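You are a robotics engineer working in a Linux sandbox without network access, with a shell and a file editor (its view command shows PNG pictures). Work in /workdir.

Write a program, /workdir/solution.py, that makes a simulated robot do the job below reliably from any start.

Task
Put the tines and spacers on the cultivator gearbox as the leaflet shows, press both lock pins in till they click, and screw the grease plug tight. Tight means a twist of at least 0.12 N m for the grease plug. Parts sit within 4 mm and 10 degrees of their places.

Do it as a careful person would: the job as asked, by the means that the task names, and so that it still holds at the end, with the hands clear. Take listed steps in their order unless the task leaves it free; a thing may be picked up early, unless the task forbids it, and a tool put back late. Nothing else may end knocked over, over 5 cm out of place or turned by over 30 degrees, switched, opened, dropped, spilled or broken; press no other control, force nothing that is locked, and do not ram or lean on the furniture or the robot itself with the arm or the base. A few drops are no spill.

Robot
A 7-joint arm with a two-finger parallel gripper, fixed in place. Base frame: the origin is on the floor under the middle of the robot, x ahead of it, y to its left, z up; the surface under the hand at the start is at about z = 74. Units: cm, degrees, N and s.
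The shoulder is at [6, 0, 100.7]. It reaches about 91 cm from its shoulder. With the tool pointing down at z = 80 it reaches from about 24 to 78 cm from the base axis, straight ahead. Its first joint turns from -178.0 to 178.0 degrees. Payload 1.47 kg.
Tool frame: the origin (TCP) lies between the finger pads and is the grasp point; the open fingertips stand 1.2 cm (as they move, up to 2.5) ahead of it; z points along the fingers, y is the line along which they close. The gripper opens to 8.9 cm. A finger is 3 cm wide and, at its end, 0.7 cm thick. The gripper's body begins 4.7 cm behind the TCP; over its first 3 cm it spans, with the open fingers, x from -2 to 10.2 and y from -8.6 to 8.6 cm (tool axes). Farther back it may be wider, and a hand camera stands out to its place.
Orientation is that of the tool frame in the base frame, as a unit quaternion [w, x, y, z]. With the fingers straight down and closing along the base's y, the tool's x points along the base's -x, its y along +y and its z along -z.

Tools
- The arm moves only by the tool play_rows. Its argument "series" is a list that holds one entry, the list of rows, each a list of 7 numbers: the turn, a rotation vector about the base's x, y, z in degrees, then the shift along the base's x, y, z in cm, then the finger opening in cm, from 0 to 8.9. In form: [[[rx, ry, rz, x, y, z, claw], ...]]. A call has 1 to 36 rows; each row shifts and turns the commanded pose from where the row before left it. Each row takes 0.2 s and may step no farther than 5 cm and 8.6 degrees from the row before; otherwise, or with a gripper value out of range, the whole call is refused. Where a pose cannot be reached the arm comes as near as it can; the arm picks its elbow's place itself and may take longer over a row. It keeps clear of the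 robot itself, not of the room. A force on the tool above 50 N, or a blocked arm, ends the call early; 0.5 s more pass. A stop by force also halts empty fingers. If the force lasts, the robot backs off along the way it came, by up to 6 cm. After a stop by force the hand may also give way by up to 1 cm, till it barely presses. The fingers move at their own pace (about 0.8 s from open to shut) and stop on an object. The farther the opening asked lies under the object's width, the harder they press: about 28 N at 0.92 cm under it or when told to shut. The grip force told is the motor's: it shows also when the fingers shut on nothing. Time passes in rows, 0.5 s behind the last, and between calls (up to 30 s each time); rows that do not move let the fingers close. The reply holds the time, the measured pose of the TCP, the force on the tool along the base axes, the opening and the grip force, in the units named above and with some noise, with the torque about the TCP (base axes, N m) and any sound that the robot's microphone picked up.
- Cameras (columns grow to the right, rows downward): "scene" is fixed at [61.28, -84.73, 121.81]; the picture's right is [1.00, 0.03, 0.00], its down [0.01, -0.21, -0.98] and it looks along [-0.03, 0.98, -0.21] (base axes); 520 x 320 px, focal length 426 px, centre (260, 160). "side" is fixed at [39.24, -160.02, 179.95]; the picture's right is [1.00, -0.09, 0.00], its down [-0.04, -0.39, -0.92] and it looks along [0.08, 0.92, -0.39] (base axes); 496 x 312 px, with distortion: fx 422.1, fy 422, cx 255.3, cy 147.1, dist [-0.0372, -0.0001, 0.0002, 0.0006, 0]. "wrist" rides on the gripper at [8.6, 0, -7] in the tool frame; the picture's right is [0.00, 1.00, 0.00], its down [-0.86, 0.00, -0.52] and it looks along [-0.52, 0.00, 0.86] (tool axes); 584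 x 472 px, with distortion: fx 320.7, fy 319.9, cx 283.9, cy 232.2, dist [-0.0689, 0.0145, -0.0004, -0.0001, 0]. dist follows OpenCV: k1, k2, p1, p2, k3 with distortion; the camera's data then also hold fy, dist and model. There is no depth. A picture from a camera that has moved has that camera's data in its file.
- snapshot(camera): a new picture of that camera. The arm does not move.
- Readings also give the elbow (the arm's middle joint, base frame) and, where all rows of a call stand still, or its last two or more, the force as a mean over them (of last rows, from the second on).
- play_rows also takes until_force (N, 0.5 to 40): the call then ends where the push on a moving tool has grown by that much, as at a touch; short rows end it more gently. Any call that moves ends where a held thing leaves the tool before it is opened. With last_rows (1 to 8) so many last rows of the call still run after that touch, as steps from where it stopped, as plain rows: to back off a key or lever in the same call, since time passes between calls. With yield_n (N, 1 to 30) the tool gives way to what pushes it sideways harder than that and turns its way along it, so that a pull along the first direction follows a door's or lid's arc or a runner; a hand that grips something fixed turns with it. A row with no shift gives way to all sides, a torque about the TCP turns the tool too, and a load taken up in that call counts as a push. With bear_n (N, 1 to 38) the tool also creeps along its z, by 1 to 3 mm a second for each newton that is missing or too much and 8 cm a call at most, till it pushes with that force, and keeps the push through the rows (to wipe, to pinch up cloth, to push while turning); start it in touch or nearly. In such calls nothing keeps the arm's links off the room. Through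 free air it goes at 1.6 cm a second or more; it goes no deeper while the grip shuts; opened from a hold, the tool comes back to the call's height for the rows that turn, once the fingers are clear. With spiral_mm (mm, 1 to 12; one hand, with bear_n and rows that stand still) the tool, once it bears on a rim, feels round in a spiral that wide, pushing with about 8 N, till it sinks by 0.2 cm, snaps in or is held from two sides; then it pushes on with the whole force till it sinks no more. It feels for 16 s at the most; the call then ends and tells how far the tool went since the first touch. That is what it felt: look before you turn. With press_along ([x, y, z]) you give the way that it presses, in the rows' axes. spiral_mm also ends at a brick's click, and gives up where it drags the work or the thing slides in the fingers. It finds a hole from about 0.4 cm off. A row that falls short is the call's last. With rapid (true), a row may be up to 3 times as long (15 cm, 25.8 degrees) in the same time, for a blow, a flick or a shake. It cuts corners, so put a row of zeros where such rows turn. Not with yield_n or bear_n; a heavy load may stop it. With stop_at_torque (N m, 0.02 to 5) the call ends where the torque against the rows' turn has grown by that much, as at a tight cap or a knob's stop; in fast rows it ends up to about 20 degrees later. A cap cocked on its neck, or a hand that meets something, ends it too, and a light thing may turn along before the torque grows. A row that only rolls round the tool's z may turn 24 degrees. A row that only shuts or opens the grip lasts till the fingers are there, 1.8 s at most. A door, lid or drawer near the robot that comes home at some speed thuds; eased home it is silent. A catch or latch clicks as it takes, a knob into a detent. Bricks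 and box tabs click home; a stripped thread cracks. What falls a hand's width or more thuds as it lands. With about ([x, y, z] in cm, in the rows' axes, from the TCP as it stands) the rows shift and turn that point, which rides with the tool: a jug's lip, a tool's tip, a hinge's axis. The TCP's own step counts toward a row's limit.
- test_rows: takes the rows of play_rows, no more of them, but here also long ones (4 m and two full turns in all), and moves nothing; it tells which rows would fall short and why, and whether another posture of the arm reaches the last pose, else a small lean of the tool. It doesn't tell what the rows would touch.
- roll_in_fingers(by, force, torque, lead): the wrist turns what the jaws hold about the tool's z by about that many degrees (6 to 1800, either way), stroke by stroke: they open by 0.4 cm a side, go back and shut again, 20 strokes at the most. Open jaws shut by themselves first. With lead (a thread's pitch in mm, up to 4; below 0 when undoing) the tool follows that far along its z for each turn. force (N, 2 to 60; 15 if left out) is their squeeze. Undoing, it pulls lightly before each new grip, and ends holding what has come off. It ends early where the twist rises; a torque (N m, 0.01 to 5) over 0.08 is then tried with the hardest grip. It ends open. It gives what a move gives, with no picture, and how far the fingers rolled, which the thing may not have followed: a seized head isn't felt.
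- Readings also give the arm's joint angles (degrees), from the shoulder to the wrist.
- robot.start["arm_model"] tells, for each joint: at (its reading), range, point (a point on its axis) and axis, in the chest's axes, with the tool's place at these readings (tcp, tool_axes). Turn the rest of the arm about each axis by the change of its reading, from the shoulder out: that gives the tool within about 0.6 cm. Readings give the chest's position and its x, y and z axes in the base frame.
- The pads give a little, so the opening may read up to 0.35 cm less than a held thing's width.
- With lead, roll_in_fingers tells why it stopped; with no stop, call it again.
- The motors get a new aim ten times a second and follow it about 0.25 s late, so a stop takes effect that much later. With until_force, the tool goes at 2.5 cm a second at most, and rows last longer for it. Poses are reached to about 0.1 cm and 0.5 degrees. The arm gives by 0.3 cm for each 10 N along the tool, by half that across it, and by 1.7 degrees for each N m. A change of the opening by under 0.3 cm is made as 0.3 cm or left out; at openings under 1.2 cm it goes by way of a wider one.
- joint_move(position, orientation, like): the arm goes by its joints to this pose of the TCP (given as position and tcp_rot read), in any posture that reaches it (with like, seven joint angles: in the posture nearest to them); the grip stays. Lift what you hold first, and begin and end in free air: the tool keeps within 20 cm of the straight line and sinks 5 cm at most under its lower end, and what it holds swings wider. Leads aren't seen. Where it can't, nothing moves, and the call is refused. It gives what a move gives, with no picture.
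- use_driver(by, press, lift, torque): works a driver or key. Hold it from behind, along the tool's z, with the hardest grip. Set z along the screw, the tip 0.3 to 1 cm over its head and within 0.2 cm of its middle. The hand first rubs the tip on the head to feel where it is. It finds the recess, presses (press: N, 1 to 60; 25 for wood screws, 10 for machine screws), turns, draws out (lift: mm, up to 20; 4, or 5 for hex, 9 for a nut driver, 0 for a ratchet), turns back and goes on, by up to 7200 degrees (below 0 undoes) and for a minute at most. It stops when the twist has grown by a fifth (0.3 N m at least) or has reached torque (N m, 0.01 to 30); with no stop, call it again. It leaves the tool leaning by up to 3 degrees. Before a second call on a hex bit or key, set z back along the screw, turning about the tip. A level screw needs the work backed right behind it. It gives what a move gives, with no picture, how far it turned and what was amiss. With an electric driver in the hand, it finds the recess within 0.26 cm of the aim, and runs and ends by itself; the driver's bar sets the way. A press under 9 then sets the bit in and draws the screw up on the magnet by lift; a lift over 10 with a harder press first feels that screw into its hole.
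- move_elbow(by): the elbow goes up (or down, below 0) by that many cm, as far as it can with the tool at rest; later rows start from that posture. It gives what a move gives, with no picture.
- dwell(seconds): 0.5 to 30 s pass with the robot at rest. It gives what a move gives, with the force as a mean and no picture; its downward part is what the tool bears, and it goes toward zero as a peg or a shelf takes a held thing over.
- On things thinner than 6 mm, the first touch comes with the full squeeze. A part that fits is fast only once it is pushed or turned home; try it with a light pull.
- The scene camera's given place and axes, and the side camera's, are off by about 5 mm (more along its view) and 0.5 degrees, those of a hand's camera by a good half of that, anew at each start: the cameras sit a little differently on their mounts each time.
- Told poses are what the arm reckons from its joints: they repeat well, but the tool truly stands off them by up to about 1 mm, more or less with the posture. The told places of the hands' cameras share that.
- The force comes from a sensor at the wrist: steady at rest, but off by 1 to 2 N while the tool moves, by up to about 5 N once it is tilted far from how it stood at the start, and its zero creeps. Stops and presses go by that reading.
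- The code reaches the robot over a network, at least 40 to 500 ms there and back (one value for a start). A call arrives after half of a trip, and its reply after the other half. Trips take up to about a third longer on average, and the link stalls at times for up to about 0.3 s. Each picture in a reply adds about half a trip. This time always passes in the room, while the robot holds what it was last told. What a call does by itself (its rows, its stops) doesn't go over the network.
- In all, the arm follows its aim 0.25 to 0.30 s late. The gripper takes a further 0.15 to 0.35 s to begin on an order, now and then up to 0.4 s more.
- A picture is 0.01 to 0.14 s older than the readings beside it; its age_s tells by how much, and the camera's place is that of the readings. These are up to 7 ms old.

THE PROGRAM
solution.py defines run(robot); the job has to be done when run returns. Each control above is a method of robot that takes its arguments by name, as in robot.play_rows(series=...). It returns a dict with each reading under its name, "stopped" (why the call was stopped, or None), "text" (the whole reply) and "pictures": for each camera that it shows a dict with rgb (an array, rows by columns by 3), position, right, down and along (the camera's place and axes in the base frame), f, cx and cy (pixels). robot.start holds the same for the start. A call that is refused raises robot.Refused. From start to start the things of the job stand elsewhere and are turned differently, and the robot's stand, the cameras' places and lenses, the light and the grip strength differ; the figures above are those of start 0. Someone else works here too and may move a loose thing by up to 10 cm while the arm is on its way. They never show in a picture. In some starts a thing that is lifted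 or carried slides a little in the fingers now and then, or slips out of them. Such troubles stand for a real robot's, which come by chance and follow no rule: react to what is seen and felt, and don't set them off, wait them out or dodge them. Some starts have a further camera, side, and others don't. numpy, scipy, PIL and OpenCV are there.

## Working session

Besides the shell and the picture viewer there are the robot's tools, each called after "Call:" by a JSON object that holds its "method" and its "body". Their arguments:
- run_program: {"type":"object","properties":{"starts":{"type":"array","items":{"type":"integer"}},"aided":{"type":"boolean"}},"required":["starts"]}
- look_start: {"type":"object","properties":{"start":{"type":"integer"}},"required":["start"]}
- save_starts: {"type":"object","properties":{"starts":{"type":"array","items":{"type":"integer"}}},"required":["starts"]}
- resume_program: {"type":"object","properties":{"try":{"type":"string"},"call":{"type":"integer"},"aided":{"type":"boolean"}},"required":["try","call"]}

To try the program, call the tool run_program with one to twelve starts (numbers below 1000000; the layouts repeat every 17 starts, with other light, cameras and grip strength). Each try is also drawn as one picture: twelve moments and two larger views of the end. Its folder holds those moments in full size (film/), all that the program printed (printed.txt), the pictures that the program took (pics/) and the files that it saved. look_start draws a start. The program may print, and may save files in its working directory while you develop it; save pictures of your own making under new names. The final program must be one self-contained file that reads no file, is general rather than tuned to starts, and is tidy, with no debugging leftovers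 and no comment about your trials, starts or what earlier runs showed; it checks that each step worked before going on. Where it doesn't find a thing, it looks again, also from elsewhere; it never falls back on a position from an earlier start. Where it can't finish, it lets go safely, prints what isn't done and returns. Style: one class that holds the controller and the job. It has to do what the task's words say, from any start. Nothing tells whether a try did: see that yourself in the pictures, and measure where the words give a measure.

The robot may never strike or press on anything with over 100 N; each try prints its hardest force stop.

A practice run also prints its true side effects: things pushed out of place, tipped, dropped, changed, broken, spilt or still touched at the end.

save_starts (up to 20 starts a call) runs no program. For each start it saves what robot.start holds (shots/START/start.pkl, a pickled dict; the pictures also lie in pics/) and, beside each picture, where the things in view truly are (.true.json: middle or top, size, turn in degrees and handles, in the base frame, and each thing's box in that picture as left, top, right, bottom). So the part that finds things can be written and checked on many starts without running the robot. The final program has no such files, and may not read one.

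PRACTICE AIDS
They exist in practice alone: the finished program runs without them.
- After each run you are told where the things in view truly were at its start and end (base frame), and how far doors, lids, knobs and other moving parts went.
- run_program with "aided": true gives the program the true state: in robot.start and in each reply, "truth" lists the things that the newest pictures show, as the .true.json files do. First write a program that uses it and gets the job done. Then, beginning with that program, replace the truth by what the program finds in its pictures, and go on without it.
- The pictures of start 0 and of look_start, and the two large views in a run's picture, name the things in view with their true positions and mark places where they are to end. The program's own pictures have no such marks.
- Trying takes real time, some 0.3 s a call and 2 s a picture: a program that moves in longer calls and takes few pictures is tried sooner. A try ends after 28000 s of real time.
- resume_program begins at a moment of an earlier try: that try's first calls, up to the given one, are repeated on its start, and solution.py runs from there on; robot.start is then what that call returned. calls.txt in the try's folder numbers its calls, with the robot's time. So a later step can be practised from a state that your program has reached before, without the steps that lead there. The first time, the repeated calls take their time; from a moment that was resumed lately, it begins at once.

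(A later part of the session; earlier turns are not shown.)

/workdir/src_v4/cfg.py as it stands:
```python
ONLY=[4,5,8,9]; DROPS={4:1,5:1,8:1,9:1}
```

```bash
cd /workdir; wc -l src/*.py; cat src/00_head.py src/10_motion.py
```

```text
  365 src/00_head.py
  266 src/10_motion.py
  167 src/20_vision.py
  278 src/22_parts.py
  116 src/30_plan.py
  271 src/40_job.py
    1 src/cfg.py
   85 src/stub.py
   10 src/surv.py
 1559 total
"""Assemble the cultivator gearbox: caps, spacers, tines and collars, two lock pins, the grease plug.

Lengths are in cm, angles in degrees. All poses are in the board frame: its origin is on the kit
board under the middle of the shaft, x runs along the shaft, y away from the robot, z up.
A pose is a pair (position, rotation matrix). A part's own x is its axis.
"""
from types import SimpleNamespace

import cv2
import numpy as np
from scipy.optimize import least_squares
from scipy.spatial import ConvexHull, cKDTree
from scipy.spatial.transform import Rotation

X, Y, Z = np.eye(3)
FINGERS_DOWN = np.diag([1.0, -1.0, -1.0])
BOARD_HEIGHT = 75.0
SHAFT_Z, SHAFT_END, SHAFT_FLAT = 11.0, 16.6, 11.7
PIN_X, BOSS_TOP = 15.55, 16.4

# Each kind of part as cylinders (radius, from, to) along its axis; the first one is gripped.
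SHAPES = {
    "dust cap": [(2.3, -0.6, 0.6)],
    "short spacer": [(1.35, -0.8, 0.8)],
    "long spacer": [(1.35, -1.5, 1.5)],
    "end collar": [(1.7, -0.5, 0.5)],
    "tine": [(1.45, -1.2, 1.2), (3.97, -0.15, 0.15)],
    "lock pin": [(0.635, -0.95, 0.95), (0.225, 0.95, 3.15)],
    "grease plug": [(1.24, -0.65, 0.65), (0.4, 0.65, 1.55)],
}
COLOURS = {"dust cap": ["black"], "short spacer": ["brass"], "long spacer": ["steel"], "end collar": ["blue"], "tine": ["red"],
           "lock pin": ["yellow", "steel"], "grease plug": ["black"]}
ALIKE = {"black": ("black", "steel", "wood"), "steel": ("black", "steel", "wood"), "brass": ("brass", "yellow", "wood"),
         "yellow": ("brass", "yellow"), "blue": ("blue",), "red": ("red",)}
# The score from which on a part counts as found.
SURE = {"dust cap": 0.52, "short spacer": 0.4, "long spacer": 0.36, "end collar": 0.52, "tine": 0.35, "lock pin": 0.36, "grease plug": 0.55}
BORE = 1.0
# Sections of a tine's arm (radius, half width, sideways bend), and each arm's turn; the flat of its bore faces z.
TINE_ARM = [(3.6, 1.37, 0.0), (6.42, 0.9, 0.0), (8.52, 0.45, 1.1)]
TINE_TURNS = [2.4 + 60 * k for k in range(6)]
PEGS = ("lock pin", "grease plug")
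# The leaflet's steps for each side: kind, its middle in the kit, its |x| on the shaft.
STACK = [
    ("dust cap", (18.5, -13, 2.3), 3.6),
    ("short spacer", (24.5, -13, 1.35), 5.0),
    ("tine", (27.5, 2.4, 7.7), 7.0),
    ("long spacer", (31.25, -13, 1.35), 9.7),
    ("tine", (36.5, 2.4, 7.7), 12.4),
    ("end collar", (37.8, -13, 1.7), 14.1),
]
# The middle of a tine that leans against the front of the inner holder.
LEANING = (26.9, -0.9, 7.4)
# Holes that mark the board's place: middle and half sizes.
HOLES = [((x, 0, SHAFT_FLAT), (0.39, 0.275)) for x in (PIN_X, -PIN_X)] + [((x, -13, 2.4), (0.3, 0.3)) for x in (10, -10)]
HOLES += [((0, 0, BOSS_TOP), (0.55, 0.55)), ((0, -13, 1.3), (0.54, 0.54))]
# What stands fixed: boxes (middle, half sizes) and rods (from, to, radius).
BOXES = [((0, 0, 4), (2.2, 2.4, 3.2)), ((0, -13, 0.6), (1.1, 1.1, 0.65))]
BOXES += [((x, -13, 1.2), (0.85, 0.85, 1.15)) for x in (10, -10)]
BOXES += [((x, 2.4, 3.8), (1.05, 1.85, 3.8)) for x in (27.5, -27.5, 36.5, -36.5)]
CRADLES = [((side * x + dx, y + dy, 0.2), half) for kind, (x, y, _), _ in STACK if kind != "tine" for side in (1, -1)
           for radius, _, end in SHAPES[kind] for s in (1, -1)
           for dx, dy, half in ((s * (end + 0.25), 0, (0.15, 0.6, 0.2)), (0, s * (0.7 + 0.37 * radius), (end, 0.2, 0.2)))]
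RODS = [((-2.4, 0, SHAFT_Z), (2.4, 0, SHAFT_Z), 4.2), ((-3, 0, SHAFT_Z), (3, 0, SHAFT_Z), 1.8),
        ((-SHAFT_END, 0, SHAFT_Z), (SHAFT_END, 0, SHAFT_Z), 0.9), ((0, 0, 14), (0, 0, BOSS_TOP), 1.1),
        ((0, 2.5, 12.7), (0, 7.6, 16.1), 1.75), ((0, 7.6, 16.1), (0, 9.3, 17.3), 0.6)]
# Places of the tool and the angles of hand() from which the kit is surveyed, and further ones for a search.
SURVEY = [((0, -12, 36), (90, -31, 0)), ((-14, -11, 25), (90, -31, 0)), ((-12, -8, 25), (180, -10, 20)),
          ((14, -11, 25), (90, -31, 0)), ((12, -8, 25), (0, -10, 20))]
SEARCH = SURVEY + [((side * x, y, 25), (90, tilt, 0)) for x, y, tilt in ((32, -14, -31), (13, 3, -31), (30, -2, -40)) for side in (1, -1)]
# How far a pose is in doubt along and about three axes: lying on a level, anyhow, and between the fingers.
ON_LEVEL = np.array([1, 1, 0.01, 0.1, 0.1, 25])
ANYHOW = np.array([0.8, 0.8, 0.8, 12, 12, 20])
IN_HAND = np.array([0.3, 0.06, 0.6, 1, 9, 1])


def turn(axis, degrees):
    return Rotation.from_rotvec(np.multiply(axis, degrees), degrees=True).as_matrix()


def rotvec(R):
    return Rotation.from_matrix(R).as_rotvec(degrees=True)


def unit(v):
    return v / (np.linalg.norm(v, axis=-1, keepdims=True) + 1e-12)


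def angle(a, b):
    return np.degrees(np.arccos(np.clip(np.dot(a, b), -1, 1)))


def frame_along(axis):
    """A rotation whose x is the axis and whose y is level."""
    y = unit(np.cross(Z, axis)) if abs(axis[2]) < 0.999 else unit(Y - axis * axis[1])
    return np.column_stack([axis, y, np.cross(axis, y)])


def hand(heading, tilt=0.0, roll=0.0):
    """Fingers down with the camera's side at the heading; then leant to that side, and to the robot."""
    return turn(X, roll) @ turn(Z, heading) @ turn(Y, tilt) @ FINGERS_DOWN


def fingertip(opening):
    """How far the fingertips stand ahead of the TCP."""
    return np.sqrt(30.25 - (opening / 2 - 0.9) ** 2) - 2.99


def between(a, b, count):
    """That many poses in even steps after pose a, the last one being b."""
    swing = rotvec(b[1] @ a[1].T)
    return [(a[0] + (b[0] - a[0]) * t, turn(swing, t) @ a[1]) for t in np.arange(1, count + 1) / count]


def steps_between(a, b, length, degrees):
    return int(np.ceil(max(np.linalg.norm(b[0] - a[0]) / length, np.linalg.norm(rotvec(b[1] @ a[1].T)) / degrees, 1)))


def grid(*ranges, step):
    axes = [np.linspace(lo, hi, int(np.ceil((hi - lo) / step)) + 1) for lo, hi in ranges]
    return np.stack(np.meshgrid(*axes, indexing="ij"), -1).reshape(-1, len(ranges))


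def cylinder_points(radius, start, end, step=0.35):
    """Points on the surface of a cylinder along x."""
    profile = [(x, radius) for x in grid((start, end), step=step)[:, 0]]
    profile += [(x, r) for x in (start, end) for r in np.arange(radius - step, 0, -step)]
    rings = []
    for x, r in profile:
        t = np.linspace(0, 2 * np.pi, max(6, int(2 * np.pi * r / step)), endpoint=False)
        rings.append(np.column_stack([np.full_like(t, x), r * np.cos(t), r * np.sin(t)]))
    return np.vstack(rings)


def prism(radius, start, end, sides=20):
    t = np.arange(sides) * 2 * np.pi / sides
    return np.array([(x, radius * np.cos(a), radius * np.sin(a)) for x in (start, end) for a in t])


def part_pieces(kind):
    """The corners of the convex pieces that make up a part."""
    pieces = [prism(*piece) for piece in SHAPES[kind]]
    if kind == "tine":
        for k, degrees in enumerate(TINE_TURNS):
            for span in (TINE_ARM[:2], TINE_ARM[1:]):
                corners = [(face * 0.15 - bend * (-1) ** k, r, edge * half) for r, half, bend in span
                           for edge, face in ((-1, -1), (-1, 1), (1, 1), (1, -1))]
                pieces.append(corners @ turn(X, degrees).T)
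    return pieces


def part_points(kind):
    points = [cylinder_points(*piece) for piece in SHAPES[kind]]
    for corners in part_pieces(kind)[len(points):]:
        for section in np.linspace(corners[:4], corners[4:], 7):
            points += list(np.linspace(section[:2], section[:1:-1], 5))
    return np.vstack(points)


def seen_edges(kind, eye):
    """Points on the rims and outlines of a part that an eye sees, and the edges' directions, all in the part's frame."""
    pieces, points, along = SHAPES[kind][:1 if kind == "tine" else 2], [], []
    bores = [] if kind in PEGS else [(BORE, *pieces[0][1:])]
    for radius, start, end in pieces + bores:
        t = np.linspace(0, 2 * np.pi, int(8 + 16 * radius), endpoint=False)
        points += [np.column_stack([0 * t + x, radius * np.cos(t), radius * np.sin(t)]) for x in (start, end)]
        along += [np.column_stack([0 * t, -np.sin(t), np.cos(t)])] * 2
    for (radius, start, end), side in ((piece, side) for piece in pieces for side in (1, -1) if np.hypot(*eye[1:]) > piece[0]):
        t, x = np.arctan2(eye[2], eye[1]) + side * np.arccos(radius / np.hypot(*eye[1:])), np.arange(start + 0.15, end - 0.1, 0.25)
        points.append(np.column_stack([x, 0 * x + radius * np.cos(t), 0 * x + radius * np.sin(t)]))
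        along.append(np.tile(X, (len(x), 1)))
    plates = part_pieces(kind)[len(pieces):]
    for corners in plates[1:]:
        for start, shares in ((corners[:4], (0.2, 0.5, 0.8)), (np.roll(corners[4:], 1, axis=0), (0.3, 0.7))):
            points += [start + t * (corners[4:] - start) for t in shares]
            along += [unit(corners[4:] - start)] * len(shares)
    points, along = np.vstack(points), np.vstack(along)
    sight = points[:, None] + unit(eye - points)[:, None] * np.geomspace(0.1, 5, 24)[:, None]
    x, r = sight[..., 0], np.hypot(sight[..., 1], sight[..., 2])
    solid = np.any([(r < radius - 0.005) & (x > start) & (x < end) for radius, start, end in pieces], axis=0)
    seen = ~(solid & (r > BORE * len(bores))).any(1)
    for planes in (ConvexHull(corners).equations for corners in plates):
        out, rate = points @ planes[:, :3].T + planes[:, 3] + 0.01, unit(eye - points) @ planes[:, :3].T + 1e-9
        seen &= np.where(rate < 0, -out / rate, 0).max(1) > np.where(rate > 0, -out / rate, 99).min(1)
    return points[seen], along[seen]


def fixed_points():
    points = []
    for middle, half in BOXES + CRADLES:
        box = grid(*[(-h, h) for h in half], step=0.4)
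        points.append(middle + box[(abs(box) > np.array(half) - 0.01).any(1)])
    for start, end, radius in RODS:
        axis = np.subtract(end, start)
        points.append(start + cylinder_points(radius, 0, np.linalg.norm(axis), 0.5) @ frame_along(unit(axis)).T)
    for x, y, z in ((41, -18, 0), (41, 14, 0), (13, -7, 1), (13, 7, 1)):
        points.append(grid((-x, x), (y, y), (z, z), step=0.4))
    leaflet = grid((-28, 24), (22, 22), (-1, 26), step=2.0)
    leaflet[:, 1] += 0.45 * leaflet[:, 2]
    return np.vstack(points + [leaflet])


def fixtures():
    """What stands fixed, as convex pieces with their colours."""
    pieces = [(middle + grid(*[(-h, h) for h in half], step=20), "wood") for middle, half in BOXES]
    pieces += [(start + prism(radius, 0, np.linalg.norm(axis)) @ frame_along(unit(axis)).T, "steel")
               for start, end, radius in RODS for axis in [np.subtract(end, start)]]
    plate, label = grid((-13.1, 13.1), (-7.1, 7.1), (0, 1), step=30), grid((-6.7, 6.7), (11.3, 13.5), (0, 0), step=30)
    return pieces + [(plate, "blue"), (pieces[0][0], "blue"), (label, "steel")]


def resting_turns(kind):
    """For each way in which a part may come to rest, rotations all round."""
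    leans = {"tine": (90, 60, 30, 0), "lock pin": (0, -90), "grease plug": (0, 43, 90, -90)}.get(kind, (0, 90))
    headings = range(0, 360 if kind in PEGS + ("tine",) else 180, 30)
    return [[turn(Z, heading) @ turn(Y, lean) @ turn(X, spin) for heading in (headings if abs(lean) < 90 else [0])
             for spin in (range(0, 120, 20) if kind == "tine" else [0])] for lean in leans]


def floor_height(points):
    """The height of the plug's seat, the gearbox's foot plate, the board or the table under each point."""
    x, y = np.abs(points[..., 0]), points[..., 1]
    levels = [(np.hypot(x, y) < 0.55, BOSS_TOP - 0.4), (np.hypot(x, y) < 1.1, BOSS_TOP),
              ((x < 13) & (abs(y) < 7), 1.0), ((x < 41) & (y > -18) & (y < 14), 0.0)]
    return np.select(*zip(*levels), -1.0)


def set_down(points, pose):
    """The pose let down, or lifted, till the part with these points touches what it is over."""
    placed = pose[0] + points @ pose[1].T
    return pose[0] - (placed[:, 2] - floor_height(placed)).min() * Z, pose[1]


def settled(points, pose):
    """The pose tipped a little, to where the part lies lowest."""
    across = frame_along(pose[1][:, 0])[:, 1]
    for tips in (np.arange(-15, 16, 3), np.arange(-2, 2.1, 0.5)):
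        pose = min((set_down(points, (pose[0], turn(across, tip) @ pose[1])) for tip in tips), key=lambda tipped: tipped[0][2])
    return pose


def sunk(points):
    """How deep the points reach into the fixed blocks."""
    return max((half - abs(points - middle)).min(1).max() for middle, half in BOXES)


def new_hold(at, R, width, back=4.0):
    """A part's pose (at, R) in the tool frame, the fingers' opening, and how far the hand stands back before and after."""
    return SimpleNamespace(at=np.array(at), R=R, width=width, back=back)


def backed_off(pose, hold):
    return pose[0] - hold.back * pose[1][:, 2], pose[1]


def round_hold(kind, slant, corner, along, beyond, piece=0):
    """A hold on a cylinder whose axis makes an angle with the fingers. The point of the fingertips' edge
    at x = corner lies that far along the axis, and beyond it."""
    R, width = turn(Y, slant - 90), 2 * SHAPES[kind][piece][0]
    return new_hold((corner, 0, fingertip(width)) - R @ (along, 0, beyond), R, width)


def round_holds(kind):
    """The holds that a ring or a peg can be fitted with, and those that only serve to move it."""
    radius, start, end = SHAPES[kind][0]
    reach = min(radius - 0.16, max(0.8, 0.6 * radius), 1.1)
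    standing = [(slant, 1.5, min(end - 0.15, 0.8), beyond) for slant, beyond in ((45, 0), (35, -0.15), (55, 0.15))]
    upright = [(0, corner, min(end - 0.12, 0.8), 0) for corner in (0, 0.8)] + [(18, 1.5, min(end - 0.12, 0.8), -0.6)]
    if kind == "lock pin":
        fitting = [(slant, -1.5, along, reach) for along in (-0.25, 0.25) for slant in (45, 60, 35)] + upright[:1]
        others = [(90, 0, along, reach) for along in (0, 0.9, -0.9, 1.6, -1.6)]
        others += [(90 + s * tilt, 1.5 * s, s * along, reach)
                   for tilt, along in ((15, 0.8), (15, 0), (15, 1.6), (30, 0.4), (45, 0.2)) for s in (1, -1)]
        others += [(*grip, reach, 1) for grip in ((90, 0, 2.7), (90, 0, 3.5), (75, -1.5, 1.5), (75, -1.5, 2.1), (60, -1.5, 1.9),
                                                  (45, -1.5, 2.4), (105, 1.5, 4.0), (120, 1.5, 3.2))]
    elif kind == "grease plug":
        fitting = upright + [(45, -1.5, -0.3, 1.05), (60, -1.5, -0.2, 0.9), (35, -1.5, -0.6, 1.05), (40, 1.5, 0.9, -0.3)]
        others = [(90, 0, along, beyond) for beyond in (reach, 0.35) for along in (0, 1.1, -1.1)]
        others += [(90 + s * tilt, 1.5 * s, s * 0.4, 0.9) for tilt in (20, 40) for s in (1, -1)]
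        others += [(135, -1.5, -0.5, 0), (180, 0, -0.5, 0)]
    else:
        fitting = [(80 if kind == "end collar" else 90, 1.5, min(end - 0.15, 0.4), reach)] + standing
        others = [(90, 0, 0, reach), (65, -1.5, -0.3, reach)] + upright
    fitting, others = ([round_hold(kind, *grip) for grip in grips] for grips in (fitting, others))
< truncated lines 295-365 >
...light) / 0.2, np.maximum((blue - red - 0.05) / 0.1, (-0.95 - light) / 0.25)])
    elif colour == "steel":
        vote = np.minimum(grey, np.clip((blue - red - 0.14) / 0.08, -np.clip((light + 1.2) / 0.5, 0, 1), np.clip((light + 1.7) / 0.7, 0.1, 1)))
    elif colour == "red":
        vote = np.maximum(np.minimum((red - np.interp(light, [-2.6, -1.8], [0.2, 0.5])) / 0.2, (blue + 0.4) / 0.1), np.minimum(-(light + 2.6) / 0.5, 0))
    elif colour in ("blue", "deep blue"):
        vote = np.minimum((blue - 0.36) / 0.1, (blue - red - (0.6 if colour == "blue" else 1.25)) / 0.15)
    else:
        vote = np.minimum((-blue - (0.33 if colour == "brass" else np.interp(light, [-2, -1.3], [0.35, 0.7]))) / 0.15, (0.7 - red) / 0.1)
    return np.clip(vote, -1, 1).astype(np.float32)


class Assembler:
    """Drives the arm, looks through its cameras and does the job."""

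    def __init__(self, robot):
        self.robot, self.reply = robot, robot.start
        self.opening = min(robot.start["width"], 8.9)
        self.heard = ""
        self.origin, self.axes = np.array([0, 0, BOARD_HEIGHT]), np.eye(3)
        self.mount = np.zeros(6)
        self.read_arm_model(robot.start)
        self.fixed, self.fixtures = fixed_points(), fixtures()
        self.points = {kind: part_points(kind) for kind in SHAPES}
        self.pieces = {kind: part_pieces(kind) for kind in SHAPES}
        self.holds = {kind: part_holds(kind) for kind in SHAPES}
        self.wood = np.full(3, 150.0)
        self.held, self.knocked = None, False
        self.parts = [self.new_part(kind, side, (side * x, 0, SHAFT_Z), (np.multiply(place, (side, 1, 1)), np.eye(3)))
                      for kind, place, x in STACK for side in (1, -1)]
        self.parts += [self.new_part("lock pin", side, (side * PIN_X, 0, SHAFT_FLAT + 0.95)) for side in (1, -1)]
        self.parts += [self.new_part("grease plug", 0, (0, 0, BOSS_TOP + 1.15))]

    @staticmethod
    def new_part(kind, side, seat, home=None):
        """A part meets its shaft or hole at mouth, and goes the way from there to its seat.

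        pose is where it lies (None if unknown), last where it was before that, hold how the fingers have it,
        missed the tool's poses in which they did not get it."""
        if kind in PEGS:
            way, mouth = -Z, (*seat[:2], (SHAFT_FLAT if side else BOSS_TOP) + SHAPES[kind][1][2])
        else:
            way, mouth = -side * X, (side * (SHAFT_END + SHAPES[kind][0][2]), *seat[1:])
        return SimpleNamespace(name={1: "right ", -1: "left ", 0: ""}[side] + kind, kind=kind, side=side, way=way,
                               mouth=np.array(mouth), seat=np.array(seat), home=home, pose=home, last=(np.zeros(3), np.eye(3)),
                               hold=None, missed=[], moves=0, mounted=False, done=False)

    # ---------------------------------------------------------------- the arm

    def read_arm_model(self, start):
        model, chest = start["arm_model"], np.array(start["chest axes"]).T
        self.joint_zero, self.joint_range = np.array(model["at"]), np.array(model["range"])
        self.joint_points = np.array(model["point"]) @ chest.T + start["chest position"]
        self.joint_axes = unit(np.array(model["axis"]) @ chest.T)
        self.tool_zero = (chest @ model["tcp"] + start["chest position"],
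                          Rotation.from_matrix(chest @ np.array(model["tool_axes"]).T).as_matrix())

    def forward(self, joints):
        """The tool's pose in the base frame and its Jacobian."""
        R, shift, points, axes = np.eye(3), np.zeros(3), [], []
        for point, axis, M in zip(self.joint_points, self.joint_axes, turn(self.joint_axes, (joints - self.joint_zero)[:, None])):
            points.append(R @ point + shift)
            axes.append(R @ axis)
            shift, R = shift + R @ (point - M @ point), R @ M
        position = R @ self.tool_zero[0] + shift
        return position, R @ self.tool_zero[1], np.vstack([np.cross(axes, position - points).T, 20 * np.transpose(axes)])

    def posture(self, pose):
        """Joint angles for a pose with the elbow up, or None where it is out of reach."""
        position, R = self.origin + self.axes @ pose[0], self.axes @ pose[1]
        x, y, _ = position - 20 * R[:, 2] - self.joint_points[0]
        bearing, heading = np.degrees(np.arctan2([y, R[1, 0] + R[0, 1]], [x, R[0, 0] - R[1, 1]]))
        joints = np.array([bearing, 20, 0, 100, 0, 50, (bearing - heading + 180) % 360 - 180])
        for n in range(40):
            stiffness = np.array([0, 0.05, 1, 0, 0.3, 0, 0]) * min(1, 0.7 ** (n - 12))
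            reached, turned, J = self.forward(joints)
            error = np.r_[position - reached, 20 * np.radians(rotvec(R @ turned.T))]
            step = np.degrees(np.linalg.solve(J.T @ J + np.diag(stiffness + 2), J.T @ error - stiffness * np.radians(joints)))
            joints = np.clip(joints + step * min(1, 20 / abs(step).max()), self.joint_range[:, 0] + 4, self.joint_range[:, 1] - 4)
            if np.linalg.norm(error) < 0.1:
                return joints
        return None

    def strain(self, pose):
        """How awkward a pose is for the arm: 0 when easy, infinite when out of reach."""
        joints = self.posture(pose)
        if joints is None:
            return np.inf
        elbow, wrist, roll = joints[3], joints[5], abs(joints[6])
        if not 38 < elbow < 162:
            return np.inf
        return max(0, 58 - elbow) / 20 + max(0, elbow - 148) / 12 + max(0, 32 - wrist) / 20 + max(0, roll - 150) / 20

    def call(self, control, **arguments):
        """Use a control of the robot; returns why it stopped, if it did. Raises if a carried part is gone."""
        try:
            self.reply = getattr(self.robot, control)(**arguments)
        except self.robot.Refused as refusal:
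            raise RuntimeError("the robot refused a move: %s" % refusal) from refusal
        self.heard += " " + str(self.reply.get("heard", ""))
        if self.held and (self.reply["width"] < 0.12 or "left the tool" in (self.reply["stopped"] or "")):
            self.held.pose, self.held.last, self.held = None, self.held_pose(), None
            raise RuntimeError("it slipped out of the fingers")
        return self.reply["stopped"]

    @staticmethod
    def lose(part):
        part.pose, part.last = None, part.pose or part.last

    @property
    def pose(self):
        w, x, y, z = self.reply["tcp_rot"]
        return (self.axes.T @ (self.reply["position"] - self.origin),
                self.axes.T @ Rotation.from_quat([x, y, z, w]).as_matrix())

    @property
    def holds_tine(self):
        return self.held is not None and self.held.kind == "tine"

    @property
    def force(self):
        return self.axes.T @ self.reply["wrist_force"]

    def play(self, rows, **options):
        """Play rows of (turn, shift) in the board frame; returns why they stopped, if they did."""
        rows = [[*self.axes @ swing, *self.axes @ shift, self.opening] for swing, shift in rows]
        for first in range(0, len(rows), 36):
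            if self.call("play_rows", series=[np.array(rows[first:first + 36]).tolist()], **options):
                return self.reply["stopped"]
        return None

    def move(self, *poses, step=4.0, **options):
        """Go in straight lines through the poses."""
        rows, last = [], self.pose
        for pose in poses:
            count, swing, shift = steps_between(last, pose, step, 7.5), rotvec(pose[1] @ last[1].T), pose[0] - last[0]
            rows += [(swing / count, shift / count)] * count * int(np.linalg.norm([swing, shift]) > 1e-6)
            last = pose
        return self.play(rows, **options)

    def shift(self, by, **options):
        position, R = self.pose
        return self.move((position + by, R), **options)

    def rest(self, rows=1, **options):
        return self.play([(np.zeros(3), np.zeros(3))] * rows, **options)

    def settle_at(self, pose):
        """Go to a near pose and take out what the arm misses it by."""
        for _ in range(3):
            self.move(pose, step=2.0)
            self.rest()
            if np.linalg.norm(self.pose[0] - pose[0]) < 0.07:
                break

    def set_fingers(self, opening):
        self.opening = float(np.clip(opening, 0, 8.9))
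        self.rest()
        return self.reply["width"]

    # ---------------------------------------------------------------- room to move

    def obstacles(self, *left_out):
        parts = [p for p in self.parts if p.pose is not None and p is not self.held and not any(p is q for q in left_out)]
        return np.vstack([self.fixed] + [p.pose[0] + self.points[p.kind] @ p.pose[1].T for p in parts])

    @staticmethod
    def headroom(pose, opening):
        """The hand's least height over the board or the table."""
        corners = pose[0] + hand_corners(opening) @ pose[1].T
        return (corners[:, 2] - floor_height(corners)).min()

    @staticmethod
    def clearance(pose, opening, obstacles):
        """The hand's least distance from the obstacles."""
        local = (obstacles - pose[0]) @ pose[1]
        local = local[(abs(local[:, 0] - 3) < 10) & (abs(local[:, 1]) < 11) & (local[:, 2] < 5)]
        return hand_gap(local, opening).min(initial=2.5)

    def room_along(self, poses):
        """Step by step along a way: how much room the hand and what it holds have, and the pose."""
        obstacles = self.obstacles()
        tree = cKDTree(obstacles) if self.held else None
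        for a, b in zip(poses, poses[1:]):
            for pose in between(a, b, steps_between(a, b, 1.2, 6)):
                room = min(self.headroom(pose, self.opening), self.clearance(pose, self.opening, obstacles))
                if self.held:
                    position, R = self.held_pose(pose)
                    points = position + self.points[self.held.kind][::3] @ R.T
                    room = min(room, tree.query(points, distance_upper_bound=2)[0].min(), (points[:, 2] - floor_height(points)).min())
                yield room, pose

    def way_clearance(self, poses):
        return min(room for room, _ in self.room_along(poses))

    def way_out(self):
        """The poses that bring a held tine free of its holder, or of what it lies under or against."""
        position, R = self.pose
        asides = [np.zeros(3)] + [turn(Z, heading) @ (far, 0, 1) for far in (3, 7, 11) for heading in range(0, 360, 45)]
        ways = [list(self.room_along([(position + step, R) for step in (0 * Z, aside, aside + 11 * Z)]))
                for aside in asides if self.strain((position + aside + 2 * Z, R)) < np.inf or not aside.any()]
        way = min(ways, key=lambda way: sum(0.02 + max(0, 1 - room) ** 2 for room, _ in way))
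        return [pose for _, pose in way[:2 + max([n for n, (room, _) in enumerate(way) if room < 1] + [0])]]

    def held_pose(self, pose=None):
        position, R = pose or self.pose
        return position + R @ self.held.hold.at, R @ self.held.hold.R

    def raised(self, pose, height):
        """The pose lifted to a height and, where the arm needs it, drawn in or out till it is in reach."""
        position = np.r_[pose[0][:2], max(pose[0][2], height)]
        inward = unit((self.axes.T @ (self.joint_points[0] - self.origin) - position) * (1, 1, 0))
        for way in (0, 3, -3, 6, -6, 9, 12, 16, 20):
            if self.strain((position + way * inward, pose[1])) < 2.5:
                return position + way * inward, pose[1]
        return position, pose[1]

    def way_to(self, goal, turns=()):
        """The lowest way from here to the goal that is clear, else the clearest; the hand passes through the turns."""
        start, best = self.pose, (-np.inf, None)
        enough = min(1.2, self.way_clearance([start, start]) - 0.1, self.way_clearance([goal, goal]) - 0.1)
        for back, height in ((back, height) for back in (0, 9) for height in (-np.inf, *range(9, 38, 4))):
            ends = [(position - back * R[:, 2], R) for position, R in (start, goal)]
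            a, b = (self.raised(pose, height) if height > pose[0][2] else pose for pose in ends)
            way = [ends[0], a] + [(a[0] + (b[0] - a[0]) * n / (len(turns) + 1), R) for n, R in enumerate(turns, 1)] + [b, ends[1], goal]
            room = self.way_clearance([start] + way)
            if room > best[0]:
                best = (room, way)
            if room >= enough:
                break
        return best[1]

    def travel(self, goal, opening=None):
        """Go from one free pose to another. Where the arm needs a new posture, it takes that high up."""
        joints, now = self.posture(goal), np.array(self.reply["joint angles"])
        if joints is None:
            raise RuntimeError("a pose is out of reach")
        if opening is not None and opening < self.opening:
            self.set_fingers(opening)
        count = int(abs(joints - now)[4:].max() // 50)
        turns = [self.axes.T @ self.forward(now + (joints - now) * n / (count + 1))[1] for n in range(1, count + 1)]
        if abs(joints - now)[2] > 50 or not self.arrives(*self.way_to(goal, turns)):
            height = 35 if self.holds_tine else 26
            self.free_move(*self.way_to(self.raised(self.pose, height)))
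            self.swing_to(self.raised(goal, height), turns)
            self.free_move(*self.way_to(goal))
        if opening is not None and opening != self.opening:
            self.set_fingers(opening)

    def arrives(self, *poses, step=3.0):
        """Move where nothing should be met; False if the arm cannot get there as it stands."""
        def there():
            return np.linalg.norm(self.pose[0] - poses[-1][0]) < 0.6 and np.linalg.norm(rotvec(self.pose[1] @ poses[-1][1].T)) < 4

        stopped = self.move(*poses, step=step, **({"until_force": 10} if self.holds_tine else {}))
        if stopped and ("force" in stopped or "blocked" in stopped):
            self.knocked = True
            raise RuntimeError("the arm met something: " + stopped)
        if not there() and steps_between(self.pose, poses[-1], 3, 10) == 1:
            self.move(poses[-1], step=1.0, until_force=10)
        return there()

    def free_move(self, *poses, step=3.0):
        if not self.arrives(*poses, step=step):
            raise RuntimeError("the arm fell short of a pose")

    def swing_to(self, pose, turns=()):
        """Go to a high pose by the joints, or through the turns where the robot finds no such way."""
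        joints, (x, y, z, w) = self.posture(pose), Rotation.from_matrix(self.axes @ pose[1]).as_quat().tolist()
        held = self.held
        try:
            self.call("joint_move", position=(self.origin + self.axes @ pose[0]).tolist(), orientation=[w, x, y, z],
                      like=self.reply["joint angles"] if joints is None else joints.tolist())
        except RuntimeError:
            if held is not self.held:
                raise
            self.free_move(*self.way_to(pose, turns))
```

```bash
cd /workdir; cat src/40_job.py; cat src/stub.py src/cfg.py
```

```text
    # ---------------------------------------------------------------- handling

    def tool_for(self, part, place, near):
        """The tool pose, turned as little as may be from near, that has the held part at a place."""
        if part.kind == "tine":
            R = place[1] @ part.hold.R.T
        else:
            now, wanted = near @ part.hold.R[:, 0], place[1][:, 0]
            if part.kind not in PEGS and now @ wanted < 0:
                wanted = -wanted
            R = turn(unit(np.cross(now, wanted)), angle(now, wanted)) @ near
        return place[0] - R @ part.hold.at, R

    def choose(self, part, obstacles):
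        """A plan that fits the part among the obstacles, else one that lays it down in a better way."""
        fitting = self.plan_fitting(part, obstacles)
        aside = None if part.mounted or fitting and fitting.cost < 4 + 2 * part.moves else self.plan_aside(part)
        if aside and (not fitting or aside.take.cost < fitting.take.cost):
            return aside, False
        return fitting, True

    def approach(self, part, early):
        """Bring the open hand before a part and see that it is there; returns the plan, whether that fits it, and the grip's pose."""
        for _ in range(6):
            if part.pose is None:
                self.search(part)
            if part.kind in PEGS and part.mounted:
                return None, True, None
            plan, fits = self.choose(part, self.obstacles_in_turn(part) if early else self.obstacles(part))
            if plan is None or early and fits:
                return plan, fits, None
            before, take = part.pose, plan.take
            self.travel(backed_off(take.pick, take.hold), take.opening)
            self.locate(part)
            if part.pose and np.linalg.norm(part.pose[0] - before[0]) < 0.7 and angle(part.pose[1][:, 0], before[1][:, 0]) < 15:
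                part.hold = take.hold
                pose = self.tool_for(part, (part.pose[0], turn(Z, take.swing) @ part.pose[1]), take.pick[1])
                if self.clearance(pose, take.opening, self.obstacles(part)) > 0:
                    return plan, fits, pose
        raise RuntimeError("it is not where it was just seen")

    def grip(self, part, pose):
        """Go the last way to a pose, close the fingers on the part and lift it."""
        self.free_move((pose[0] - 1.8 * pose[1][:, 2], pose[1]))
        for _ in range(2):
            if not self.move(pose, step=0.5, until_force=5) or np.linalg.norm(self.pose[0] - pose[0]) < 0.2:
                break
        else:
            self.give_up_grip(part, pose, "the fingers met something on the way down")
        opening, width = self.opening, self.set_fingers(part.hold.width - 1.0)
        if not max(0.12, part.hold.width - 0.35) < width < part.hold.width + 0.25:
            self.set_fingers(opening)
            self.give_up_grip(part, pose, "the fingers closed to %.2f cm, they do not have it" % width)
        self.held = part
        if part.kind != "tine" or part.mounted:
            self.free_move((pose[0] + self.lift(part, part.pose), pose[1]), step=1.5)
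        else:
            self.free_move(*self.way_out())
            if self.see_held(part, 0) > 1.2:
                raise RuntimeError("it has slid in the fingers")

    def give_up_grip(self, part, pose, reason):
        self.move(backed_off(self.pose, part.hold), step=2.0)
        part.missed.append(pose)
        self.lose(part)
        raise RuntimeError(reason)

    def carry(self, part, place, near, least=0.4):
        """Bring the held part to a place in free air, by how it is seen to sit in the fingers."""
        self.travel(self.tool_for(part, place, near))
        if abs(self.reply["width"] - part.hold.width) > 0.4:
            raise RuntimeError("it has turned over in the fingers")
        self.see_held(part, least)
        self.settle_at(self.tool_for(part, place, near))

    def let_go(self):
        part = self.held
        part.pose, self.held = self.held_pose(), None
        self.set_fingers(self.reply["width"] + 1.0)
        self.free_move(backed_off(self.pose, part.hold), step=2.0)

    def lay_down(self, part, plan):
        """Lower the held part on to the plan's place; where it meets something early, as at a holder's slot, try beside it."""
        lift = self.lift(part, plan.place)
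        self.carry(part, (plan.place[0] + lift, plan.place[1]), plan.put[1])
        for aside in (0, 0.25, -0.25, 0.5, -0.5, 0):
            position, R = self.tool_for(part, (plan.place[0] + aside * X, plan.place[1]), plan.put[1])
            if aside:
                self.move((position + (self.pose[0][2] - position[2] + 0.5) * Z, R), step=0.5)
            self.move((position, R), step=0.5, until_force=3)
            if self.pose[0][2] < position[2] + 1:
                break
        self.let_go()
        part.moves += 1
        part.pose = part.last = plan.place
        if part.kind == "tine":
            self.examine(part, plan.place)
        else:
            self.locate(part)

    def free_hand(self):
        """Lay down what the fingers still hold."""
        part = self.held
        if part and not part.mounted:
            take = SimpleNamespace(cost=0, hold=part.hold, pick=self.pose)
            plan = self.plan(part, [take], self.rest_places(part), self.obstacles())
            if plan and abs(self.reply["width"] - part.hold.width) < 0.4:
                return self.lay_down(part, plan)
            self.travel((np.array([5.0 if self.pose[0][0] > 0 else -5.0, -14, 16]), hand(90 if self.held.kind == "tine" else 0)))
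            self.shift(-16 * Z, step=0.5, until_force=3)
        if part:
            self.let_go()
            self.lose(part)

    def fetch(self, part, early=False):
        """Take a part in a hold that it can be fitted with, laying it down anew first where there is none.

        Early, it only sees to it that there will be such a hold when the part's turn has come."""
        for _ in range(6):
            plan, fits, pose = self.approach(part, early)
            if part.kind in PEGS and part.mounted or plan and early and fits:
                return plan
            if plan is None:
                self.clear_round(part)
            else:
                self.grip(part, pose)
                if fits:
                    return plan
                self.lay_down(part, plan)
        raise RuntimeError("it cannot be laid so that it can be fitted")

    def clear_round(self, part):
        """Move a loose neighbour that keeps the fingers from a part."""
        for other in self.parts:
            if other.kind in PEGS and other is not part and other.pose and not other.mounted and np.linalg.norm(other.pose[0] - part.pose[0]) < 7:
                plan = self.plan_aside(other)
                if plan:
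                    self.travel(backed_off(plan.take.pick, plan.take.hold), plan.take.opening)
                    self.locate(other)
                    if other.pose and np.linalg.norm(other.pose[0] - plan.take.pick[0] - plan.take.pick[1] @ plan.take.hold.at) < 0.7:
                        other.hold = plan.take.hold
                        self.grip(other, self.tool_for(other, other.pose, plan.take.pick[1]))
                        self.lay_down(other, plan)
                    return
        raise RuntimeError("the fingers cannot get at it where it lies")

    # ---------------------------------------------------------------- the job

    def feel_in(self, part, plan, gap, depth, push):
        """From a gap before its mouth, put the held part that deep on the shaft or into its hole."""
        def gone():
            return (self.held_pose()[0] - part.mouth) @ part.way

        for least in (0.4, 0.1, 0.1):
            self.carry(part, (part.mouth - gap * part.way, plan.place[1]), plan.put[1], least)
            for attempt in range(3):
                if attempt == 2:
                    self.rest(30, bear_n=8, spiral_mm=5, press_along=(self.axes @ part.way).tolist())
                if gone() < depth:
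                    self.shift(part.way * (depth + 0.7 - gone()), step=0.2, until_force=push)
                if gone() > depth:
                    part.mounted = True
                    return
            self.shift(-part.way * (gap + gone()), step=0.5)
        raise RuntimeError("it does not go in")

    def slide_on(self, part):
        plan = self.fetch(part)
        if not part.mounted:
            self.feel_in(part, plan, 0.9, 0.9, 6)
        for options in ({"until_force": 8}, {"until_force": 8}, {"until_force": 12, "yield_n": 2}):
            self.shift(part.way * ((part.seat - self.held_pose()[0]) @ part.way + 0.3), step=0.5, **options)
            short = (part.seat - self.held_pose()[0]) @ part.way
            if short < 0.15:
                break
        self.let_go()
        part.pose = (part.seat - max(short, 0) * part.way, plan.place[1])
        if short > 0.3:
            raise RuntimeError("it stopped %.1f cm short of its place" % short)

    def set_in(self, part):
        """Stand a peg in its hole, unless it is there."""
        plan = self.fetch(part)
        if self.held:
            self.feel_in(part, plan, 0.6, 0.25 if part.kind == "lock pin" else 0.2, 4)
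            self.let_go()

    def lock_pin(self, part):
        self.set_in(part)
        top = part.seat + 0.95 * Z
        above = (top + (2.6 + fingertip(0)) * Z + 0.7 * part.side * X, hand(0 if part.side > 0 else 180))
        self.travel(above, 0.0)
        for attempt in range(4):
            self.heard = ""
            self.settle_at(above)
            self.shift(-2.9 * Z, step=0.3, until_force=3)
            proud = self.pose[0][2] - fingertip(0) - top[2]
            if proud < -0.2:
                self.shift(3 * Z, step=1.5)
                self.lose(part)
                raise RuntimeError("it is not in its hole any more")
            if attempt < 2:
                self.shift(-(proud + 1.4) * Z, step=0.1, until_force=36, yield_n=2)
            else:
                self.rest(20, bear_n=38, yield_n=2)
            self.shift(3 * Z, step=1.5)
            if "snap" in self.heard or "click" in self.heard:
                part.pose = (part.seat, frame_along(-Z))
                return
        raise RuntimeError("it does not click")

    def screw_plug(self, part):
        self.set_in(part)
        grip = (np.r_[part.seat[:2], part.pose[0][2] + fingertip(2.5) - 0.5], hand(90))
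        self.travel((grip[0] + 3 * Z, grip[1]), 4.0)
        self.settle_at(grip)
        for _ in range(4):
            stopped = self.call("roll_in_fingers", by=1440, force=15, torque=0.22, lead=1.5)
            if stopped:
                break
        sunk_by = grip[0][2] - self.pose[0][2]
        part.pose = (part.pose[0] - sunk_by * Z, part.pose[1])
        self.set_fingers(4.5)
        self.shift(5 * Z)
        if "rose to the torque" not in (stopped or ""):
            raise RuntimeError("it did not get tight")

    def recover(self):
        """After a mishap, free the hand and see whether the board is where it was; after a knock, see to that first."""
        if self.held and self.knocked and not self.held.mounted:
            self.see_held(self.held, 0.4)
            self.free_move(*self.way_out())
            self.check_board()
            self.free_hand()
        else:
            self.free_hand()
            self.check_board()

    def persist(self, part, step, *arguments):
        """Try a step till it works."""
        for attempt in range(7):
            try:
                if attempt:
                    self.recover()
                return step(part, *arguments)
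            except RuntimeError as trouble:
                print("%s: %s" % (part.name, trouble))
        raise RuntimeError("no success with the " + part.name)

    def run(self):
        try:
            self.survey()
            pegs = [part for part in self.parts if part.kind in PEGS]
            for part in pegs:
                self.persist(part, self.fetch, True)
            for part in self.parts:
                self.persist(part, {"lock pin": self.lock_pin, "grease plug": self.screw_plug}.get(part.kind, self.slide_on))
                part.done = True
        except RuntimeError as trouble:
            print("Stopped:", trouble)
        for last_step in (self.free_hand, lambda: self.free_move(*self.way_to(self.raised(self.pose, 30)))):
            try:
                last_step()
            except RuntimeError as trouble:
                print("On leaving:", trouble)
        undone = [part.name for part in self.parts if not part.done]
        print("Not done: " + ", ".join(undone) if undone else "All parts are on, both pins clicked and the plug is tight.")


def run(robot):
    Assembler(robot).run()


import pickle,traceback,copy
np.set_printoptions(suppress=True,linewidth=200,precision=2)
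ONLY=[]; DROPS={}; SEED=0
NAMES={'star tine':'tine'}
MID={'lock pin':1.1,'grease plug':0.45}
def things(r):
    t=r.get('truth') or []; return t['things'] if isinstance(t,dict) else t
class Dev(Assembler):
    n=0; tag='first'; truth=[]
    def note(s,tag,part=None):
        p,R=s.pose; up=-R[:,2]
        print('%4.0f'%s.reply['time_s'],part.name if part else '',tag,'c',s.held_pose()[0] if s.held else p,'l%.0f h%.0f'%(angle(up,Z),np.degrees(np.arctan2(R[1,0]+R[0,1],R[0,0]-R[1,1]))),'w',s.reply['width'],'j',np.round(s.reply['joint angles']).astype(int)[2:],file=LOG,flush=True)
    def call(s,control,**k):
        if control!='snapshot' and control!='play_rows': s.note(control)
        try: r=super().call(control,**k)
        finally:
            st=s.reply['stopped']
            if st and (('until_force' not in k) or 'left' in st or 'limit' in st or k['until_force']>30) or 'spiral_mm' in k or control=='roll_in_fingers': s.note('STOP '+str(st)[:150]+' F%s'%s.force.round(1)+str(s.reply.get('heard','')))
            elif s.reply.get('heard') and 'heard' in s.reply['text']: s.note('heard '+str(s.reply['heard']))
        return r
    def new_view(s,r):
        v=super().new_view(r); s.n+=1; s.truth=[]; yaw=rotvec(s.axes)[2]
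        for t in things(r):
            k=NAMES.get(t['name'],t['name'])
            if k in SHAPES: s.truth.append((k,s.axes.T@(np.array(t['centre'])-s.origin),turn(Z,t['yaw']-yaw)@turn(X,-t['tilt'])@Z,t))
        pickle.dump(dict(pic=r['pictures']['wrist'],pose=s.pose,origin=s.origin,axes=s.axes,mount=s.mount,wood=s.wood,truth=s.truth,width=s.reply['width'],held=s.held,parts=s.parts,joints=s.reply['joint angles']),open('%03d_%s.pkl'%(s.n,s.tag.replace(' ','_')),'wb'))
        return v
    def err(s,part,q):
        c=[t for t in s.truth if t[0]==part.kind]
        if not c or q is None: return ''
        m=q[0]+MID.get(part.kind,0)*q[1][:,0]; t=min(c,key=lambda t:np.linalg.norm(t[1]-m))
        return 'err mm%s tilt %.0f/%d'%(((m-t[1])*10).round().astype(int),angle(q[1][:,0],Z),t[3]['tilt'])
    def match_plate(s,*a):
        s.tag='survey'; return super().match_plate(*a)
    def survey(s):
        super().survey(); s.note('mount %s'%s.mount)
        for p in s.parts[12:]: print('   ',p.name,p.pose[0],p.pose[1][:,0],file=LOG)
    def check_board(s):
        o=s.origin; super().check_board(); s.note('board checked %s'%(s.origin-o))
    def calibrate(s,v):
        r=super().calibrate(v); print('    sightings',r,s.origin,rotvec(s.axes)[2],file=LOG); return r
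    def locate(s,part):
        s.tag='locate '+part.name; b=part.pose; super().locate(part)
        s.note('#%d located %s '%(s.n,'NONE' if part.pose is None else (part.pose[0]-b[0]).round(1))+s.err(part,part.pose),part)
    def search(s,part):
        s.tag='search '+part.name; s.note('search',part); super().search(part)
    def examine(s,part,pose):
        t=s.tag; s.tag='examine '+part.name; r=super().examine(part,pose); s.tag=t
        s.note('#%d examined %s %s '%(s.n,pose[0],(part.pose[0],part.pose[1][:,0]) if r else 'no')+s.err(part,part.pose),part); return r
    def see_held(s,part,least):
        s.tag='held '+part.name; h=part.hold; q=s.held_pose(); r=super().see_held(part,least)
        s.note('#%d held '%s.n+s.err(part,q)+(' CHANGED %s %s '%(part.hold.at-h.at,rotvec(part.hold.R@h.R.T).round())+s.err(part,s.held_pose()) if r>0.3 else ' -> '+s.err(part,s.held_pose()) if r else ''),part); return r
    def choose(s,part,ob):
        pl,f=super().choose(part,ob)
        if part.kind in PEGS or part.moves or not f or not pl or pl.cost>3: print('    plan',part.name,f,pl and '%.1f/%.1f w%.1f o%.1f sl%.0f sw%d'%(pl.take.cost,pl.cost,pl.take.hold.width,pl.take.opening,angle(pl.take.hold.R[:,0],Z),pl.take.swing),pl and pl.place[0],file=LOG)
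        return pl,f
    def let_go(s):
        s.note('let go',s.held); super().let_go()
    def persist(s,part,step,*a):
        if ONLY and [q is part for q in s.parts].index(True) not in ONLY: return
        def logged(*a):
            try: return step(*a)
            except RuntimeError as e: s.note('TROUBLE '+str(e),part); raise
        try: return super().persist(part,logged,*a)
        except RuntimeError:
            if not DROPS: raise
    def travel(s,goal,opening=None):
        p=s.held
        if p and not p.mounted and DROPS.get([q is p for q in s.parts].index(True),0)>getattr(p,'dropped',0):
            p.dropped=getattr(p,'dropped',0)+1
            ps=[s.pose]+s.way_to(goal); ps=[q for a,b in zip(ps,ps[1:]) if np.linalg.norm(a[0]-b[0])>1e-6 or abs(a[1]-b[1]).max()>1e-6 for q in between(a,b,steps_between(a,b,3,7.5))]
            ps=ps[:16]; k=RNG.integers(0,len(ps)); ps=[s.pose]+ps[:k+3]
            rows=[[*s.axes@rotvec(b[1]@a[1].T),*s.axes@(b[0]-a[0]),s.opening if n<k else min(8.9,p.hold.width+1.2)] for n,(a,b) in enumerate(zip(ps,ps[1:]))]
            s.held=None; s.opening=min(8.9,p.hold.width+1.2); s.call('play_rows',series=[np.array(rows).tolist()]); s.rest(3)
            q=ps[min(k+1,len(ps)-1)]; p.pose,p.last=None,(q[0]+q[1]@p.hold.at,q[1]@p.hold.R)
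            raise RuntimeError('INJECTED drop at %s'%p.last[0])
        return super().travel(goal,opening)
def run(robot):
    global RNG
    RNG=np.random.default_rng(SEED+int(abs(robot.start['position'][0])*1000))
    global LOG
    LOG=open('log.txt','w')
    Dev(robot).run()
ONLY=[]; DROPS={}
```

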